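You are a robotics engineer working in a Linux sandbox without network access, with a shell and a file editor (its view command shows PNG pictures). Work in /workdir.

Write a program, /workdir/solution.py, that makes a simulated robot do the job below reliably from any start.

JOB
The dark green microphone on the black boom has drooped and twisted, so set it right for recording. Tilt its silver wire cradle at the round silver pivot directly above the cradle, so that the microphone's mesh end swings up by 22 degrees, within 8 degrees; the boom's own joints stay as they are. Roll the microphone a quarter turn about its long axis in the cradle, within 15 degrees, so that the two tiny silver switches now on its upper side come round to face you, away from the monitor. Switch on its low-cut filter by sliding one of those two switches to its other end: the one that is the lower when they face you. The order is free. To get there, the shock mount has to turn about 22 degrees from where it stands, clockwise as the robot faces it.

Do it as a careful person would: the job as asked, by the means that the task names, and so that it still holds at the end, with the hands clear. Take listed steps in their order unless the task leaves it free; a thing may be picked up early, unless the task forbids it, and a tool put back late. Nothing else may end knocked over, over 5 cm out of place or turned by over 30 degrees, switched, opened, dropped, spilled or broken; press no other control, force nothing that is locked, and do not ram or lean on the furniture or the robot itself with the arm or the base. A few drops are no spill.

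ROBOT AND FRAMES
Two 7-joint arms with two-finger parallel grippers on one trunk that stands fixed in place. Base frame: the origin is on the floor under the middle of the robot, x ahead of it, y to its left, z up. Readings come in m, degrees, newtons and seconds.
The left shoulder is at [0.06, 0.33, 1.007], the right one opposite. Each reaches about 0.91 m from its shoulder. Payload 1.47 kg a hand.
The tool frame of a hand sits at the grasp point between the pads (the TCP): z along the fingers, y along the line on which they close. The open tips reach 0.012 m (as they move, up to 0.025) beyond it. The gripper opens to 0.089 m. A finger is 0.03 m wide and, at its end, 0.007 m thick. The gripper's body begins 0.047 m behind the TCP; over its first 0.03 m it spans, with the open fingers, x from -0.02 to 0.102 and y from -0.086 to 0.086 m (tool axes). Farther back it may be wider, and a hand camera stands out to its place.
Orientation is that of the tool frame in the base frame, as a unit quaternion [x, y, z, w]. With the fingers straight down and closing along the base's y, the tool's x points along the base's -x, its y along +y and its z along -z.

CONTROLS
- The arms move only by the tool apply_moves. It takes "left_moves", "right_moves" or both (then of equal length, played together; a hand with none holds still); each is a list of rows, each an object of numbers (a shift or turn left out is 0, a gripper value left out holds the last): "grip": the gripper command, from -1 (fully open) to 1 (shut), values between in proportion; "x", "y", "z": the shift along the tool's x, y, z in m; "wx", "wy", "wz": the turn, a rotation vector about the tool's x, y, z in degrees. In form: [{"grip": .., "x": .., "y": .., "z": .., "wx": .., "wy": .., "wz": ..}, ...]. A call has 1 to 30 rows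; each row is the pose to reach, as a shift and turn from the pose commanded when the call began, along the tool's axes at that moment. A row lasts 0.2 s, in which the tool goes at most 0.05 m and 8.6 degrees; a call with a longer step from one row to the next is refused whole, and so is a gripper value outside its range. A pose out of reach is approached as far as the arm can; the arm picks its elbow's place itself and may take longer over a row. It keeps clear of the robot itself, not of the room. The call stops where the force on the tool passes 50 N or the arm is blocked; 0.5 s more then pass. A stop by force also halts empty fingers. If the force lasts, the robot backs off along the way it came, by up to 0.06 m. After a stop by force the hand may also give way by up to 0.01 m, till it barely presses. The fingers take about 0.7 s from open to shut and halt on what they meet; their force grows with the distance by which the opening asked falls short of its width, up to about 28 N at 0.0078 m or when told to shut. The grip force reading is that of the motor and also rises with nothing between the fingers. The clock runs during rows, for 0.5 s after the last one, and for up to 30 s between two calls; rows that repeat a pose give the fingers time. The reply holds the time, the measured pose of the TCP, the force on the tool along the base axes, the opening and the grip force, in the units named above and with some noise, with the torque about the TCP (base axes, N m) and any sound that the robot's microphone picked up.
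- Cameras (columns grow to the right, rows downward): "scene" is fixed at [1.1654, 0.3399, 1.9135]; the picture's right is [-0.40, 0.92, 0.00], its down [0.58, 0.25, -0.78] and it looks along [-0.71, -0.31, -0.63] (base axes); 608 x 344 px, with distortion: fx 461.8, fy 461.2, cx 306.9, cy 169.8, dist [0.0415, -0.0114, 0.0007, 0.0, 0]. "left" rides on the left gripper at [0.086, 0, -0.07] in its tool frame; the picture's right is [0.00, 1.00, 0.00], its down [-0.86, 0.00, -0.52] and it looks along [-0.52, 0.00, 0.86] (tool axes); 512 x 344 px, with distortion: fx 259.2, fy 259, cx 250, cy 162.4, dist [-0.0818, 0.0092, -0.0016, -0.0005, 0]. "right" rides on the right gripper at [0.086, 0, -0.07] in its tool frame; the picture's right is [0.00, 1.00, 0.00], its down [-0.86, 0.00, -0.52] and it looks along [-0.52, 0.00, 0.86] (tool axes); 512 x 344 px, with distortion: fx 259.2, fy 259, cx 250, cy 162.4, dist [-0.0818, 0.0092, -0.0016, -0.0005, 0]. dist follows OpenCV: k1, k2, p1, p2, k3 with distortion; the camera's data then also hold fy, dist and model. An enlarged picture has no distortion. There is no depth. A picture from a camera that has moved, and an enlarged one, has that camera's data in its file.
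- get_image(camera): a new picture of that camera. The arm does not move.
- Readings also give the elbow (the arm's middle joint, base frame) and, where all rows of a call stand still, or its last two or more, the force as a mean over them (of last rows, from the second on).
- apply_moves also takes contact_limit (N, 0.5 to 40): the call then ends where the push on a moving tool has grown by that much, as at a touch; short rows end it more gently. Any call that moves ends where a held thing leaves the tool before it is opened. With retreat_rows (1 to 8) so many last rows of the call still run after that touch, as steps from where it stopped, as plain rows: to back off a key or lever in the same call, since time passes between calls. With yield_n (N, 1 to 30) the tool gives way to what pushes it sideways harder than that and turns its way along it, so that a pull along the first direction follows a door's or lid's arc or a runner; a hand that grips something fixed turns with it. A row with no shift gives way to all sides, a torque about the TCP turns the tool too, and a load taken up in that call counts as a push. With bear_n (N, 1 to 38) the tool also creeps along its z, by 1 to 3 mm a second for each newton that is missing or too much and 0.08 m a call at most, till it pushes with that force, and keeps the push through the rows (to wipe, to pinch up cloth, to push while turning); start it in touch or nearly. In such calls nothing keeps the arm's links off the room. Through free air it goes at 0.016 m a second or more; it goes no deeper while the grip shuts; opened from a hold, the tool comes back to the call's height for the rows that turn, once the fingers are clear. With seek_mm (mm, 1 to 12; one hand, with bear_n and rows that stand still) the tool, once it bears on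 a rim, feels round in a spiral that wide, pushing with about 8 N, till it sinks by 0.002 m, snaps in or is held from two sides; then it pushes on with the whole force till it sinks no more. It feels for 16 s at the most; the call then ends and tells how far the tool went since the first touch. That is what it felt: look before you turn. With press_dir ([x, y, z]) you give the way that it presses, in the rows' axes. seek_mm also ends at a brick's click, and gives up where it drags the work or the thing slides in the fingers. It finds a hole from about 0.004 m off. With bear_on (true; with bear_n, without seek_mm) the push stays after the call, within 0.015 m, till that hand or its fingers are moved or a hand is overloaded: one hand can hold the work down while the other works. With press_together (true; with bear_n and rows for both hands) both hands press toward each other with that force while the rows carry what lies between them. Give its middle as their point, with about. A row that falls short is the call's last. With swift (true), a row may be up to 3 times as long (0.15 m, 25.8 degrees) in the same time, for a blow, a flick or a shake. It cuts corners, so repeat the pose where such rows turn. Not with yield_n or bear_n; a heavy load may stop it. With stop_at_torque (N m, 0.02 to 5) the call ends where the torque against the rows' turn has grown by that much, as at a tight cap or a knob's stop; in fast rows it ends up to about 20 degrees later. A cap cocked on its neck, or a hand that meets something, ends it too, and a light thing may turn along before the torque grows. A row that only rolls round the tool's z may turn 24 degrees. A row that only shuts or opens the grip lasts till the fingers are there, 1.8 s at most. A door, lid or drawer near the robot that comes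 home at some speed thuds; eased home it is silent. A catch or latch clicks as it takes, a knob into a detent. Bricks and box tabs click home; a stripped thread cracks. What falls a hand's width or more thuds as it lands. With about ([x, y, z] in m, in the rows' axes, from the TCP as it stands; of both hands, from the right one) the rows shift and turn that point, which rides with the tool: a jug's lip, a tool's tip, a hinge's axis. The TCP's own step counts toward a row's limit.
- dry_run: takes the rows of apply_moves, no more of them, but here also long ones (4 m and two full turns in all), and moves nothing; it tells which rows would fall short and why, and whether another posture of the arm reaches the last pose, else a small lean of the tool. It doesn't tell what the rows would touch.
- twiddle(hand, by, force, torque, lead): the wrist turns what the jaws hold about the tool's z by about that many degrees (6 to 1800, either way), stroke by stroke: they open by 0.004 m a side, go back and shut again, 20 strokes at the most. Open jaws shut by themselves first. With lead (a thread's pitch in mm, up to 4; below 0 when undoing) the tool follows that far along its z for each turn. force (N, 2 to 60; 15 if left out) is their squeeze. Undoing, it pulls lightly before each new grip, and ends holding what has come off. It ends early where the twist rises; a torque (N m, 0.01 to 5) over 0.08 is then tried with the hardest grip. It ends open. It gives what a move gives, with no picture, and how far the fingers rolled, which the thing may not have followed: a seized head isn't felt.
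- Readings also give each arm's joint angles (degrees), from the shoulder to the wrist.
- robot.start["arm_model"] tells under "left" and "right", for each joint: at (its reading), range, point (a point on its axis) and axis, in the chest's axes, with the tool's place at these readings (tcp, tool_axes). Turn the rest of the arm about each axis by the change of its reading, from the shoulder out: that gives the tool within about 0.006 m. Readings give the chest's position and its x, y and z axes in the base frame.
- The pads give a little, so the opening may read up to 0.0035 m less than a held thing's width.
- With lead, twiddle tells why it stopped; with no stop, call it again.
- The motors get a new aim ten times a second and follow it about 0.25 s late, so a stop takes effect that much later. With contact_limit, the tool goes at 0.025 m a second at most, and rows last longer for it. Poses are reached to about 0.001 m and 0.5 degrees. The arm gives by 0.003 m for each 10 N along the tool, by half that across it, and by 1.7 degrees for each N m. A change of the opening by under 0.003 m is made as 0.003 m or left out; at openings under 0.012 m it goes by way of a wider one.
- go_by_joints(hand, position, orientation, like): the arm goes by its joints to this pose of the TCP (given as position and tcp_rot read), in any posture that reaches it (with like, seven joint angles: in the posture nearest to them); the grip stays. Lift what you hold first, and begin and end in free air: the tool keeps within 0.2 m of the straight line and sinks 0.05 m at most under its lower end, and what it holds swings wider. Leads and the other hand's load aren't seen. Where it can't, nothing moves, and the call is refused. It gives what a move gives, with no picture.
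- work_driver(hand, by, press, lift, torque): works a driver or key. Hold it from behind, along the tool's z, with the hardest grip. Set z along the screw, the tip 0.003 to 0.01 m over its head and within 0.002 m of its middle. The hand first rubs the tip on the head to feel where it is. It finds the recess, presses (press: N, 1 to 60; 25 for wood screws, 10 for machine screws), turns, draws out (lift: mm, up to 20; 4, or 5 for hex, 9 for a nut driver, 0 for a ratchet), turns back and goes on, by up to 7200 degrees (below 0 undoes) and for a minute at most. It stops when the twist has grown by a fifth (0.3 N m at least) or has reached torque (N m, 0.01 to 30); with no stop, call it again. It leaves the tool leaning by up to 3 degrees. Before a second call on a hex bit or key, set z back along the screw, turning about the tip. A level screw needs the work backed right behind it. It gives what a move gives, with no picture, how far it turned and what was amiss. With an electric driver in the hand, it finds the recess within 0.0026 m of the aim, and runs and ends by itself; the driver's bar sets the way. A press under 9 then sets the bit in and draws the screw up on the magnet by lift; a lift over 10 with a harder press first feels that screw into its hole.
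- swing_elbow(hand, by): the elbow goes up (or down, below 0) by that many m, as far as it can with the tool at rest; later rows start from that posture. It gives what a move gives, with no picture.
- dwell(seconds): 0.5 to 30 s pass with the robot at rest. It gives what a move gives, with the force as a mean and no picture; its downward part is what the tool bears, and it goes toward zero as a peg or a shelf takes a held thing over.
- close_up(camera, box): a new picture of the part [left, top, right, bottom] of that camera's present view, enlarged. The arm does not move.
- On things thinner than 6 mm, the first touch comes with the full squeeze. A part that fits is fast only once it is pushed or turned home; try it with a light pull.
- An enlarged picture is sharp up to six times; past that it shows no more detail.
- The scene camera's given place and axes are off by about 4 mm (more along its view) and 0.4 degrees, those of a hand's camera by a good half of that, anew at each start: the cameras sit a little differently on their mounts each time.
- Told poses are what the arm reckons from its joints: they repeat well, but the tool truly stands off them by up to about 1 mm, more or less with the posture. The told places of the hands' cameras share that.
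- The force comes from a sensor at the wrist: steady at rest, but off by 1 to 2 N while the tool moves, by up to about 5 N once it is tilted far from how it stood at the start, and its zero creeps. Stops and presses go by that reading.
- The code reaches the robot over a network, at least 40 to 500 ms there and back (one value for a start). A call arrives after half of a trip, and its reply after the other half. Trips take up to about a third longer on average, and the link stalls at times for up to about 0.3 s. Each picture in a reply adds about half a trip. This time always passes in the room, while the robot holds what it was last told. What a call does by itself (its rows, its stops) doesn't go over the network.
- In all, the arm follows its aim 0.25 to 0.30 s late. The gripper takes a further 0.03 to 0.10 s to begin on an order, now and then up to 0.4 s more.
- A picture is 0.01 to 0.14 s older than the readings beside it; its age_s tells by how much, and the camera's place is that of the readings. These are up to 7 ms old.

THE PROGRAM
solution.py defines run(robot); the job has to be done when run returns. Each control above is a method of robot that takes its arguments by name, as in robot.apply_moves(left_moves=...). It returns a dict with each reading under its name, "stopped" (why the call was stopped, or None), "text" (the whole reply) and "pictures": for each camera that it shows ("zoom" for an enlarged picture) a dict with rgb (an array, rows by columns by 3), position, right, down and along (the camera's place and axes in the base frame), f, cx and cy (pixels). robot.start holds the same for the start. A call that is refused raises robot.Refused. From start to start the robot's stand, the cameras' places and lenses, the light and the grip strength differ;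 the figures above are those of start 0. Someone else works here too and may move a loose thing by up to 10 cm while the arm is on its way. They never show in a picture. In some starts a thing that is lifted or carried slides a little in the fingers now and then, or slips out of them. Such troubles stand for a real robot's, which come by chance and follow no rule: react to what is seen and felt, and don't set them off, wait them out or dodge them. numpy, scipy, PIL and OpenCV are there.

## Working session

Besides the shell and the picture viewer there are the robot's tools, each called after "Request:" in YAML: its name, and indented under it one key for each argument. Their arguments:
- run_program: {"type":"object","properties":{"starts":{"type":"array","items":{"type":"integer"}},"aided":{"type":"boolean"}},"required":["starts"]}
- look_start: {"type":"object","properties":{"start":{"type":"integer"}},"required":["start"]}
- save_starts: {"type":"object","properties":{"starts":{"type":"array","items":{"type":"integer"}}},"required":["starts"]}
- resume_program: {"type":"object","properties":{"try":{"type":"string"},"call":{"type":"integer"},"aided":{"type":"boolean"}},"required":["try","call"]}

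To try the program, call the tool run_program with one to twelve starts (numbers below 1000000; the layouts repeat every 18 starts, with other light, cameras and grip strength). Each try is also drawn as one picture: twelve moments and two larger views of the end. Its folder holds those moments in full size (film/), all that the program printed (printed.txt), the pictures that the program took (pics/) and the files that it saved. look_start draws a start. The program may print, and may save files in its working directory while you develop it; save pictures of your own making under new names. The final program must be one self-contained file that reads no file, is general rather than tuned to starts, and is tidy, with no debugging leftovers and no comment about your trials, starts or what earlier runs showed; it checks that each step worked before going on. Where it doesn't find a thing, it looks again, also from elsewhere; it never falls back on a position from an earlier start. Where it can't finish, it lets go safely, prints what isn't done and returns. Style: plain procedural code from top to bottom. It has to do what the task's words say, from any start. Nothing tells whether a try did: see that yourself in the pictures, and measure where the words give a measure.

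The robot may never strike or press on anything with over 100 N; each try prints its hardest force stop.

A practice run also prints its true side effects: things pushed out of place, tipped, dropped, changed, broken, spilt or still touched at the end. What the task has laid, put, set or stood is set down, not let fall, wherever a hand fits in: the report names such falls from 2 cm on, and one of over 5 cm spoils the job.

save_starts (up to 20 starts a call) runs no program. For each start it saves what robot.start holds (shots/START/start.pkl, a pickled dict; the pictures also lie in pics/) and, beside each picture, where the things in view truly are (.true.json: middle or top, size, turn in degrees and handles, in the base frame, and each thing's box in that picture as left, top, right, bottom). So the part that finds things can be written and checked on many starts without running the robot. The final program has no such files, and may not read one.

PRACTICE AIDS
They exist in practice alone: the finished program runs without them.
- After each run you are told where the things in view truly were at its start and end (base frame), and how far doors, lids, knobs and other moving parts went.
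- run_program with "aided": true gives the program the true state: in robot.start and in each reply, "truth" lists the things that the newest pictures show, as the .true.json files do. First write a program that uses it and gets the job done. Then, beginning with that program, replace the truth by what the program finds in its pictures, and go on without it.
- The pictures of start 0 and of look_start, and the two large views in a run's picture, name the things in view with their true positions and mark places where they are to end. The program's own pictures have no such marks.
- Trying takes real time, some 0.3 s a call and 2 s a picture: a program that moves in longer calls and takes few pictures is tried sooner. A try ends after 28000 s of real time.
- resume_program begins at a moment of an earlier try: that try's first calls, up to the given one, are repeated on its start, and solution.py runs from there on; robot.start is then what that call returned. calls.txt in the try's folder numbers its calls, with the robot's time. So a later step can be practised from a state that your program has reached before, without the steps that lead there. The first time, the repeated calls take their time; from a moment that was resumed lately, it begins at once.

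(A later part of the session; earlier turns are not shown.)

Request:
run_program:
  starts: [100,101,102,103,104,105,108,109,111,112,114,117]

```text
start 100: the program ran to its end; ended at 155 s after 70 calls; force stops 0; side effects: none; picture: runs/017_start100/film.png
truly, at the start (base frame, m): shock mount middle [0.705, -0.145, 1.276], turned to 22.0 degrees (shut -25.0, open 25.0); microphone middle [0.678, -0.066, 1.165], turned to 90.0 degrees (shut -90.0, open 90.0); upper boom arm middle [0.748, -0.353, 1.348], turned to 0.0 degrees (shut -40.0, open 60.0); microphone cable middle [0.723, -0.203, 1.386]
truly, at the end (base frame, m): shock mount middle [0.7, -0.117, 1.275], turned to 0.1 degrees (shut -25.0, open 25.0); microphone middle [0.672, -0.002, 1.202], turned to 1.9 degrees (shut -90.0, open 90.0); low cut switch middle [0.648, -0.006, 1.209], slid to 0.003 (shut -0.003, open 0.003); pad switch middle [0.655, 0.002, 1.22], slid to -0.003 (shut -0.003, open 0.003); boom head middle [0.739, -0.137, 1.393], turned to -0.2 degrees (shut -25.0, open 25.0); microphone cable middle [0.72, -0.203, 1.374]; upper boom arm middle [0.748, -0.351, 1.35], turned to 0.6 degrees (shut -40.0, open 60.0)
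truly, parts that move: shock mount turns from -25 (shut) to 25 (open) degrees: 22 at the start, 0.1 to 22 on the way, 0.1 at the end; microphone turns from -90 (shut) to 90 (open) degrees: 90 at the start, 0.8 to 90 on the way, 1.9 at the end; upper boom arm turns from -40 (shut) to 60 (open) degrees: 0 at the start, 0 to 0.6 on the way, 0.6 at the end; boom head turns from -25 (shut) to 25 (open) degrees: -0 at the start, -0.2 to -0 on the way, -0.2 at the end; low cut switch slides from -3 (shut) to 3 (open) mm: -3 at the start, -3 to 3 on the way, 3 at the end; pad switch slides from -3 (shut) to 3 (open) mm: -3 at the start, -3 to -3 on the way, -3 at the end; lower boom arm turns from -50 (shut) to 45 (open) degrees: 0 at the start, -0.2 to 0 on the way, -0.2 at the end; function key slides from 0 (shut) to 4 (open) mm: -0 at the start, -0 to -0 on the way, -0 at the end
Rolled by 89 and tilted by 22 degrees; the low-cut filter is on.

start 101: the program ran to its end; ended at 130 s after 70 calls; force stops 0; side effects: none; picture: runs/017_start101/film.png
truly, at the start (base frame, m): shock mount middle [0.705, -0.095, 1.276], turned to 22.0 degrees (shut -25.0, open 25.0); microphone middle [0.678, -0.016, 1.165], turned to 90.0 degrees (shut -90.0, open 90.0); upper boom arm middle [0.748, -0.303, 1.348], turned to 0.0 degrees (shut -40.0, open 60.0)
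truly, at the end (base frame, m): shock mount middle [0.701, -0.068, 1.274], turned to -0.2 degrees (shut -25.0, open 25.0); microphone middle [0.674, 0.048, 1.202], turned to 2.0 degrees (shut -90.0, open 90.0); low cut switch middle [0.651, 0.045, 1.209], slid to 0.003 (shut -0.003, open 0.003); pad switch middle [0.658, 0.052, 1.22], slid to -0.003 (shut -0.003, open 0.003); boom head middle [0.741, -0.088, 1.393], turned to -0.2 degrees (shut -25.0, open 25.0); microphone cable middle [0.721, -0.153, 1.373]; upper boom arm middle [0.748, -0.302, 1.35], turned to 0.4 degrees (shut -40.0, open 60.0)
truly, parts that move: shock mount turns from -25 (shut) to 25 (open) degrees: 22 at the start, -0.2 to 22 on the way, -0.2 at the end; microphone turns from -90 (shut) to 90 (open) degrees: 90 at the start, 1.4 to 90 on the way, 2 at the end; upper boom arm turns from -40 (shut) to 60 (open) degrees: 0 at the start, 0 to 0.4 on the way, 0.4 at the end; boom head turns from -25 (shut) to 25 (open) degrees: -0 at the start, -0.3 to -0 on the way, -0.2 at the end; low cut switch slides from -3 (shut) to 3 (open) mm: -3 at the start, -3 to 3 on the way, 3 at the end; pad switch slides from -3 (shut) to 3 (open) mm: -3 at the start, -3 to -3 on the way, -3 at the end; lower boom arm turns from -50 (shut) to 45 (open) degrees: 0 at the start, -0.1 to 0 on the way, -0.1 at the end; function key slides from 0 (shut) to 4 (open) mm: -0 at the start, -0 to -0 on the way, -0 at the end
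Rolled by 89 and tilted by 22 degrees; the low-cut filter is on.

start 102: the program ran to its end; ended at 128 s after 70 calls; force stops 0; side effects: none; picture: runs/017_start102/film.png
truly, at the start (base frame, m): shock mount middle [0.705, -0.145, 1.276], turned to 22.0 degrees (shut -25.0, open 25.0); microphone middle [0.678, -0.066, 1.165], turned to 90.0 degrees (shut -90.0, open 90.0); upper boom arm middle [0.748, -0.353, 1.348], turned to 0.0 degrees (shut -40.0, open 60.0); microphone cable middle [0.723, -0.203, 1.386]
truly, at the end (base frame, m): shock mount middle [0.703, -0.118, 1.275], turned to 0.5 degrees (shut -25.0, open 25.0); microphone middle [0.676, -0.003, 1.201], turned to 1.4 degrees (shut -90.0, open 90.0); low cut switch middle [0.652, -0.007, 1.208], slid to 0.003 (shut -0.003, open 0.003); pad switch middle [0.659, 0.001, 1.219], slid to -0.003 (shut -0.003, open 0.003); boom head middle [0.742, -0.138, 1.393], turned to -0.1 degrees (shut -25.0, open 25.0); microphone cable middle [0.722, -0.203, 1.374]; upper boom arm middle [0.748, -0.352, 1.35], turned to 0.5 degrees (shut -40.0, open 60.0)
truly, parts that move: shock mount turns from -25 (shut) to 25 (open) degrees: 22 at the start, 0.5 to 22 on the way, 0.5 at the end; microphone turns from -90 (shut) to 90 (open) degrees: 90 at the start, 0.8 to 90 on the way, 1.4 at the end; upper boom arm turns from -40 (shut) to 60 (open) degrees: 0 at the start, 0 to 0.5 on the way, 0.5 at the end; boom head turns from -25 (shut) to 25 (open) degrees: -0 at the start, -0.2 to -0 on the way, -0.1 at the end; low cut switch slides from -3 (shut) to 3 (open) mm: -3 at the start, -3 to 3 on the way, 3 at the end; pad switch slides from -3 (shut) to 3 (open) mm: -3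 at the start, -3 to -3 on the way, -3 at the end; lower boom arm turns from -50 (shut) to 45 (open) degrees: 0 at the start, -0.1 to 0 on the way, -0.1 at the end; function key slides from 0 (shut) to 4 (open) mm: -0 at the start, -0 to -0 on the way, -0 at the end
Rolled by 90 and tilted by 21 degrees; the low-cut filter is on.

start 103: the program ran to its end; ended at 144 s after 70 calls; force stops 0; side effects: none; picture: runs/017_start103/film.png
truly, at the start (base frame, m): shock mount middle [0.705, -0.095, 1.276], turned to 22.0 degrees (shut -25.0, open 25.0); microphone middle [0.678, -0.016, 1.165], turned to 90.0 degrees (shut -90.0, open 90.0); upper boom arm middle [0.748, -0.303, 1.348], turned to 0.0 degrees (shut -40.0, open 60.0)
truly, at the end (base frame, m): shock mount middle [0.702, -0.067, 1.273], turned to -0.1 degrees (shut -25.0, open 25.0); microphone middle [0.676, 0.049, 1.201], turned to 0.2 degrees (shut -90.0, open 90.0); low cut switch middle [0.652, 0.045, 1.208], slid to 0.003 (shut -0.003, open 0.003); pad switch middle [0.658, 0.053, 1.219], slid to -0.003 (shut -0.003, open 0.003); boom head middle [0.742, -0.087, 1.392], turned to -0.1 degrees (shut -25.0, open 25.0); microphone cable middle [0.722, -0.152, 1.373]; upper boom arm middle [0.748, -0.301, 1.349], turned to 0.4 degrees (shut -40.0, open 60.0)
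truly, parts that move: shock mount turns from -25 (shut) to 25 (open) degrees: 22 at the start, -0.1 to 22 on the way, -0.1 at the end; microphone turns from -90 (shut) to 90 (open) degrees: 90 at the start, -0.3 to 90 on the way, 0.2 at the end; upper boom arm turns from -40 (shut) to 60 (open) degrees: 0 at the start, 0 to 0.4 on the way, 0.4 at the end; boom head turns from -25 (shut) to 25 (open) degrees: -0 at the start, -0.1 to -0 on the way, -0.1 at the end; low cut switch slides from -3 (shut) to 3 (open) mm: -3 at the start, -3 to 3 on the way, 3 at the end; pad switch slides from -3 (shut) to 3 (open) mm: -3 at the start, -3 to -3 on the way, -3 at the end; lower boom arm turns from -50 (shut) to 45 (open) degrees: 0 at the start, -0.1 to 0 on the way, -0.1 at the end; function key slides from 0 (shut) to 4 (open) mm: -0 at the start, -0 to -0 on the way, -0 at the end
Rolled by 91 and tilted by 22 degrees; the low-cut filter is on.

start 104: the program ran to its end; ended at 150 s after 70 calls; force stops 0; side effects: none; picture: runs/017_start104/film.png
truly, at the start (base frame, m): shock mount middle [0.705, -0.095, 1.276], turned to 22.0 degrees (shut -25.0, open 25.0); microphone middle [0.678, -0.016, 1.165], turned to 90.0 degrees (shut -90.0, open 90.0); upper boom arm middle [0.748, -0.303, 1.348], turned to 0.0 degrees (shut -40.0, open 60.0)
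truly, at the end (base frame, m): shock mount middle [0.701, -0.068, 1.274], turned to 0.1 degrees (shut -25.0, open 25.0); microphone middle [0.674, 0.047, 1.201], turned to 0.8 degrees (shut -90.0, open 90.0); low cut switch middle [0.65, 0.043, 1.208], slid to 0.003 (shut -0.003, open 0.003); pad switch middle [0.657, 0.051, 1.219], slid to -0.003 (shut -0.003, open 0.003); boom head middle [0.741, -0.088, 1.393], turned to -0.3 degrees (shut -25.0, open 25.0); microphone cable middle [0.721, -0.153, 1.373]; upper boom arm middle [0.748, -0.302, 1.35], turned to 0.4 degrees (shut -40.0, open 60.0)
truly, parts that move: shock mount turns from -25 (shut) to 25 (open) degrees: 22 at the start, 0.1 to 22.1 on the way, 0.1 at the end; microphone turns from -90 (shut) to 90 (open) degrees: 90 at the start, 0.3 to 90 on the way, 0.8 at the end; upper boom arm turns from -40 (shut) to 60 (open) degrees: 0 at the start, 0 to 0.4 on the way, 0.4 at the end; boom head turns from -25 (shut) to 25 (open) degrees: -0 at the start, -0.3 to -0 on the way, -0.3 at the end; low cut switch slides from -3 (shut) to 3 (open) mm: -3 at the start, -3 to 3 on the way, 3 at the end; pad switch slides from -3 (shut) to 3 (open) mm: -3 at the start, -3 to -3 on the way, -3 at the end; lower boom arm turns from -50 (shut) to 45 (open) degrees: 0 at the start, 0 to 0 on the way, -0 at the end; function key slides from 0 (shut) to 4 (open) mm: -0 at the start, -0 to -0 on the way, -0 at the end
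Rolled by 91 and tilted by 22 degrees; the low-cut filter is on.

start 105: the program ran to its end; ended at 160 s after 70 calls; force stops 0; side effects: none; picture: runs/017_start105/film.png
truly, at the start (base frame, m): shock mount middle [0.705, -0.095, 1.276], turned to 22.0 degrees (shut -25.0, open 25.0); microphone middle [0.678, -0.016, 1.165], turned to 90.0 degrees (shut -90.0, open 90.0); upper boom arm middle [0.748, -0.303, 1.348], turned to 0.0 degrees (shut -40.0, open 60.0)
truly, at the end (base frame, m): shock mount middle [0.701, -0.067, 1.273], turned to -0.3 degrees (shut -25.0, open 25.0); microphone middle [0.674, 0.049, 1.2], turned to 1.5 degrees (shut -90.0, open 90.0); low cut switch middle [0.65, 0.045, 1.208], slid to 0.003 (shut -0.003, open 0.003); pad switch middle [0.657, 0.053, 1.219], slid to -0.003 (shut -0.003, open 0.003); boom head middle [0.741, -0.087, 1.391], turned to -0.3 degrees (shut -25.0, open 25.0); microphone cable middle [0.721, -0.152, 1.372]; upper boom arm middle [0.748, -0.301, 1.349], turned to 0.4 degrees (shut -40.0, open 60.0)
truly, parts that move: shock mount turns from -25 (shut) to 25 (open) degrees: 22 at the start, -0.3 to 22.1 on the way, -0.3 at the end; microphone turns from -90 (shut) to 90 (open) degrees: 90 at the start, 0.6 to 90 on the way, 1.5 at the end; upper boom arm turns from -40 (shut) to 60 (open) degrees: 0 at the start, 0 to 0.4 on the way, 0.4 at the end; boom head turns from -25 (shut) to 25 (open) degrees: -0 at the start, -0.3 to -0 on the way, -0.3 at the end; low cut switch slides from -3 (shut) to 3 (open) mm: -3 at the start, -3 to 3 on the way, 3 at the end; pad switch slides from -3 (shut) to 3 (open) mm: -3 at the start, -3 to -3 on the way, -3 at the end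; lower boom arm turns from -50 (shut) to 45 (open) degrees: 0 at the start, -0.2 to 0 on the way, -0.2 at the end; function key slides from 0 (shut) to 4 (open) mm: -0 at the start, -0 to -0 on the way, -0 at the end
Rolled by 89 and tilted by 22 degrees; the low-cut filter is on.

start 108: the program ran to its end; ended at 134 s after 70 calls; force stops 0; side effects: none; picture: runs/017_start108/film.png
truly, at the start (base frame, m): shock mount middle [0.755, -0.095, 1.276], turned to 22.0 degrees (shut -25.0, open 25.0); microphone middle [0.728, -0.016, 1.165], turned to 90.0 degrees (shut -90.0, open 90.0)
truly, at the end (base frame, m): shock mount middle [0.753, -0.067, 1.272], turned to -0.3 degrees (shut -25.0, open 25.0); microphone middle [0.727, 0.049, 1.2], turned to 1.4 degrees (shut -90.0, open 90.0); low cut switch middle [0.703, 0.045, 1.207], slid to 0.003 (shut -0.003, open 0.003); pad switch middle [0.71, 0.053, 1.218], slid to -0.003 (shut -0.003, open 0.003); boom head middle [0.792, -0.087, 1.391], turned to -0.2 degrees (shut -25.0, open 25.0); microphone cable middle [0.772, -0.152, 1.372]
truly, parts that move: shock mount turns from -25 (shut) to 25 (open) degrees: 22 at the start, -0.3 to 22 on the way, -0.3 at the end; microphone turns from -90 (shut) to 90 (open) degrees: 90 at the start, 1.2 to 90 on the way, 1.4 at the end; upper boom arm turns from -40 (shut) to 60 (open) degrees: 0 at the start, 0 to 0.2 on the way, 0.2 at the end; boom head turns from -25 (shut) to 25 (open) degrees: -0 at the start, -0.3 to -0 on the way, -0.2 at the end; low cut switch slides from -3 (shut) to 3 (open) mm: -3 at the start, -3 to 3 on the way, 3 at the end; pad switch slides from -3 (shut) to 3 (open) mm: -3 at the start, -3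 to -3 on the way, -3 at the end; lower boom arm turns from -50 (shut) to 45 (open) degrees: 0 at the start, -0.1 to 0 on the way, -0.1 at the end; function key slides from 0 (shut) to 4 (open) mm: -0 at the start, -0 to -0 on the way, -0 at the end
Rolled by 90 and tilted by 22 degrees; the low-cut filter is on.

start 109: the program ran to its end; ended at 130 s after 70 calls; force stops 0; side effects: none; picture: runs/017_start109/film.png
truly, at the start (base frame, m): shock mount middle [0.705, -0.145, 1.276], turned to 22.0 degrees (shut -25.0, open 25.0); microphone middle [0.678, -0.066, 1.165], turned to 90.0 degrees (shut -90.0, open 90.0); upper boom arm middle [0.748, -0.353, 1.348], turned to 0.0 degrees (shut -40.0, open 60.0); microphone cable middle [0.723, -0.203, 1.386]
truly, at the end (base frame, m): shock mount middle [0.7, -0.118, 1.274], turned to 0.2 degrees (shut -25.0, open 25.0); microphone middle [0.673, -0.003, 1.2], turned to 3.5 degrees (shut -90.0, open 90.0); low cut switch middle [0.649, -0.006, 1.208], slid to 0.003 (shut -0.003, open 0.003); pad switch middle [0.656, 0.001, 1.219], slid to -0.003 (shut -0.003, open 0.003); boom head middle [0.74, -0.137, 1.392], turned to -0.2 degrees (shut -25.0, open 25.0); microphone cable middle [0.72, -0.202, 1.373]; upper boom arm middle [0.748, -0.351, 1.349], turned to 0.4 degrees (shut -40.0, open 60.0)
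truly, parts that move: shock mount turns from -25 (shut) to 25 (open) degrees: 22 at the start, 0.2 to 22 on the way, 0.2 at the end; microphone turns from -90 (shut) to 90 (open) degrees: 90 at the start, 2.1 to 90 on the way, 3.5 at the end; upper boom arm turns from -40 (shut) to 60 (open) degrees: 0 at the start, 0 to 0.4 on the way, 0.4 at the end; boom head turns from -25 (shut) to 25 (open) degrees: -0 at the start, -0.3 to -0 on the way, -0.2 at the end; low cut switch slides from -3 (shut) to 3 (open) mm: -3 at the start, -3 to 3 on the way, 3 at the end; pad switch slides from -3 (shut) to 3 (open) mm: -3 at the start, -3 to -3 on the way, -3 at the end; lower boom arm turns from -50 (shut) to 45 (open) degrees: 0 at the start, -0.2 to 0 on the way, -0.2 at the end; function key slides from 0 (shut) to 4 (open) mm: -0 at the start, -0 to -0 on the way, -0 at the end
Rolled by 87 and tilted by 22 degrees; the low-cut filter is on.

start 111: the program ran to its end; ended at 136 s after 70 calls; force stops 0; side effects: none; picture: runs/017_start111/film.png
truly, at the start (base frame, m): shock mount middle [0.755, -0.095, 1.276], turned to 22.0 degrees (shut -25.0, open 25.0); microphone middle [0.728, -0.016, 1.165], turned to 90.0 degrees (shut -90.0, open 90.0)
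truly, at the end (base frame, m): shock mount middle [0.752, -0.069, 1.275], turned to 0.1 degrees (shut -25.0, open 25.0); microphone middle [0.725, 0.047, 1.203], turned to 0.2 degrees (shut -90.0, open 90.0); low cut switch middle [0.701, 0.043, 1.209], slid to 0.003 (shut -0.003, open 0.003); pad switch middle [0.707, 0.051, 1.22], slid to -0.003 (shut -0.003, open 0.003); boom head middle [0.791, -0.089, 1.394], turned to -0.3 degrees (shut -25.0, open 25.0); microphone cable middle [0.772, -0.154, 1.374]
truly, parts that move: shock mount turns from -25 (shut) to 25 (open) degrees: 22 at the start, 0.1 to 22.1 on the way, 0.1 at the end; microphone turns from -90 (shut) to 90 (open) degrees: 90 at the start, -0 to 90 on the way, 0.2 at the end; upper boom arm turns from -40 (shut) to 60 (open) degrees: 0 at the start, 0 to 0.6 on the way, 0.6 at the end; boom head turns from -25 (shut) to 25 (open) degrees: -0 at the start, -0.4 to -0 on the way, -0.3 at the end; low cut switch slides from -3 (shut) to 3 (open) mm: -3 at the start, -3 to 3 on the way, 3 at the end; pad switch slides from -3 (shut) to 3 (open) mm: -3 at the start, -3 to -3 on the way, -3 at the end; lower boom arm turns from -50 (shut) to 45 (open) degrees: 0 at the start, 0 to 0 on the way, 0 at the end; function key slides from 0 (shut) to 4 (open) mm: -0 at the start, -0 to -0 on the way, -0 at the end
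Rolled by 91 and tilted by 22 degrees; the low-cut filter is on.

start 112: the program ran to its end; ended at 176 s after 87 calls; force stops 0; side effects: none; picture: runs/017_start112/film.png
truly, at the start (base frame, m): shock mount middle [0.705, -0.145, 1.276], turned to 22.0 degrees (shut -25.0, open 25.0); microphone middle [0.678, -0.066, 1.165], turned to 90.0 degrees (shut -90.0, open 90.0); upper boom arm middle [0.748, -0.353, 1.348], turned to 0.0 degrees (shut -40.0, open 60.0); microphone cable middle [0.723, -0.203, 1.386]
truly, at the end (base frame, m): shock mount middle [0.703, -0.117, 1.273], turned to 0.1 degrees (shut -25.0, open 25.0); microphone middle [0.676, -0.002, 1.2], turned to 1.9 degrees (shut -90.0, open 90.0); low cut switch middle [0.652, -0.005, 1.208], slid to 0.003 (shut -0.003, open 0.003); pad switch middle [0.659, 0.002, 1.218], slid to -0.003 (shut -0.003, open 0.003); boom head middle [0.742, -0.138, 1.392], turned to -0.2 degrees (shut -25.0, open 25.0); microphone cable middle [0.722, -0.203, 1.373]; upper boom arm middle [0.749, -0.352, 1.349], turned to 0.3 degrees (shut -40.0, open 60.0)
truly, parts that move: shock mount turns from -25 (shut) to 25 (open) degrees: 22 at the start, 0.1 to 22 on the way, 0.1 at the end; microphone turns from -90 (shut) to 90 (open) degrees: 90 at the start, 1.3 to 90 on the way, 1.9 at the end; upper boom arm turns from -40 (shut) to 60 (open) degrees: 0 at the start, 0 to 0.3 on the way, 0.3 at the end; boom head turns from -25 (shut) to 25 (open) degrees: -0 at the start, -0.2 to -0 on the way, -0.2 at the end; low cut switch slides from -3 (shut) to 3 (open) mm: -3 at the start, -3 to 3 on the way, 3 at the end; pad switch slides from -3 (shut) to 3 (open) mm: -3 at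 the start, -3 to -3 on the way, -3 at the end; lower boom arm turns from -50 (shut) to 45 (open) degrees: 0 at the start, -0.1 to 0 on the way, -0.1 at the end; function key slides from 0 (shut) to 4 (open) mm: -0 at the start, -0 to -0 on the way, -0 at the end
Trouble: the switches are not to be seen
Rolled by 90 and tilted by 22 degrees; the low-cut filter is on.

start 114: the program ran to its end; ended at 150 s after 70 calls; force stops 0; side effects: none; picture: runs/017_start114/film.png
truly, at the start (base frame, m): shock mount middle [0.755, -0.095, 1.276], turned to 22.0 degrees (shut -25.0, open 25.0); microphone middle [0.728, -0.016, 1.165], turned to 90.0 degrees (shut -90.0, open 90.0)
truly, at the end (base frame, m): shock mount middle [0.752, -0.067, 1.274], turned to -0.7 degrees (shut -25.0, open 25.0); microphone middle [0.725, 0.05, 1.203], turned to 2.4 degrees (shut -90.0, open 90.0); low cut switch middle [0.701, 0.046, 1.21], slid to 0.003 (shut -0.003, open 0.003); pad switch middle [0.708, 0.054, 1.221], slid to -0.003 (shut -0.003, open 0.003); boom head middle [0.791, -0.088, 1.392], turned to -0.2 degrees (shut -25.0, open 25.0); microphone cable middle [0.771, -0.153, 1.373]
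truly, parts that move: shock mount turns from -25 (shut) to 25 (open) degrees: 22 at the start, -0.7 to 22.1 on the way, -0.7 at the end; microphone turns from -90 (shut) to 90 (open) degrees: 90 at the start, 1.5 to 90 on the way, 2.4 at the end; boom head turns from -25 (shut) to 25 (open) degrees: -0 at the start, -0.3 to -0 on the way, -0.2 at the end; upper boom arm turns from -40 (shut) to 60 (open) degrees: 0 at the start, 0 to 0.5 on the way, 0.5 at the end; low cut switch slides from -3 (shut) to 3 (open) mm: -3 at the start, -3 to 3 on the way, 3 at the end; pad switch slides from -3 (shut) to 3 (open) mm: -3 at the start, -3 to -3 on the way, -3 at the end; lower boom arm turns from -50 (shut) to 45 (open) degrees: 0 at the start, 0 to 0 on the way, -0 at the end; function key slides from 0 (shut) to 4 (open) mm: -0 at the start, -0 to -0 on the way, -0 at the end
Rolled by 89 and tilted by 22 degrees; the low-cut filter is on.

start 117: the program ran to its end; ended at 132 s after 70 calls; force stops 0; side effects: none; picture: runs/017_start117/film.png
truly, at the start (base frame, m): shock mount middle [0.755, -0.095, 1.276], turned to 22.0 degrees (shut -25.0, open 25.0); microphone middle [0.728, -0.016, 1.165], turned to 90.0 degrees (shut -90.0, open 90.0)
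truly, at the end (base frame, m): shock mount middle [0.752, -0.067, 1.273], turned to -0.1 degrees (shut -25.0, open 25.0); microphone middle [0.725, 0.048, 1.201], turned to 2.1 degrees (shut -90.0, open 90.0); low cut switch middle [0.701, 0.045, 1.208], slid to 0.003 (shut -0.003, open 0.003); pad switch middle [0.708, 0.053, 1.219], slid to -0.003 (shut -0.003, open 0.003); boom head middle [0.791, -0.087, 1.392], turned to -0.2 degrees (shut -25.0, open 25.0); microphone cable middle [0.771, -0.152, 1.373]
truly, parts that move: shock mount turns from -25 (shut) to 25 (open) degrees: 22 at the start, -0.1 to 22 on the way, -0.1 at the end; microphone turns from -90 (shut) to 90 (open) degrees: 90 at the start, 1.5 to 90 on the way, 2.1 at the end; upper boom arm turns from -40 (shut) to 60 (open) degrees: 0 at the start, 0 to 0.4 on the way, 0.4 at the end; boom head turns from -25 (shut) to 25 (open) degrees: -0 at the start, -0.3 to -0 on the way, -0.2 at the end; low cut switch slides from -3 (shut) to 3 (open) mm: -3 at the start, -3 to 3 on the way, 3 at the end; pad switch slides from -3 (shut) to 3 (open) mm: -3 at the start, -3 to -3 on the way, -3 at the end; lower boom arm turns from -50 (shut) to 45 (open) degrees: 0 at the start, -0.1 to 0 on the way, -0.1 at the end; function key slides from 0 (shut) to 4 (open) mm: -0 at the start, -0 to -0 on the way, -0 at the end
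Rolled by 90 and tilted by 22 degrees; the low-cut filter is on.
```

```bash
cd /workdir && cmp my/main.py solution.py && echo same && wc -l solution.py && cat runs/017_start112/printed.txt && head -30 runs/017_start112/calls.txt && ls runs/017_start112/pics | head -60
```

```text
same
603 solution.py
Trouble: the switches are not to be seen
Rolled by 90 and tilted by 22 degrees; the low-cut filter is on.
1 0.1 s get_image
2 6.2 s go_by_joints
3 6.3 s get_image
4 12.8 s go_by_joints
5 12.9 s get_image
6 19.5 s go_by_joints
7 27.0 s apply_moves
8 27.0 s close_up
9 31.1 s apply_moves
10 34.9 s apply_moves
11 35.2 s close_up
12 39.2 s apply_moves
13 43.0 s apply_moves
14 43.2 s close_up
15 45.3 s apply_moves
16 47.1 s apply_moves
17 48.0 s apply_moves
18 48.0 s get_image
19 49.6 s go_by_joints
20 49.7 s get_image
21 56.2 s go_by_joints
22 56.3 s get_image
23 63.0 s go_by_joints
24 69.9 s apply_moves
25 69.9 s close_up
26 74.0 s apply_moves
27 78.0 s apply_moves
28 78.1 s close_up
29 82.1 s apply_moves
30 86.0 s apply_moves
000_left.json
000_left.png
000_right.json
000_right.png
000_scene.json
000_scene.png
001_scene.json
001_scene.png
004_left.json
004_left.png
007_right.json
007_right.png
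012_zoom.json
012_zoom.png
016_zoom.json
016_zoom.png
020_zoom.json
020_zoom.png
024_scene.json
024_scene.png
026_left.json
026_left.png
029_right.json
029_right.png
034_zoom.json
034_zoom.png
038_zoom.json
038_zoom.png
042_zoom.json
042_zoom.png
044_zoom.json
044_zoom.png
046_zoom.json
046_zoom.png
071_zoom.json
071_zoom.png
074_zoom.json
074_zoom.png
086_zoom.json
086_zoom.png
088_zoom.json
088_zoom.png
091_zoom.json
091_zoom.png
101_zoom.json
101_zoom.png
103_zoom.json
103_zoom.png
106_zoom.json
106_zoom.png
```

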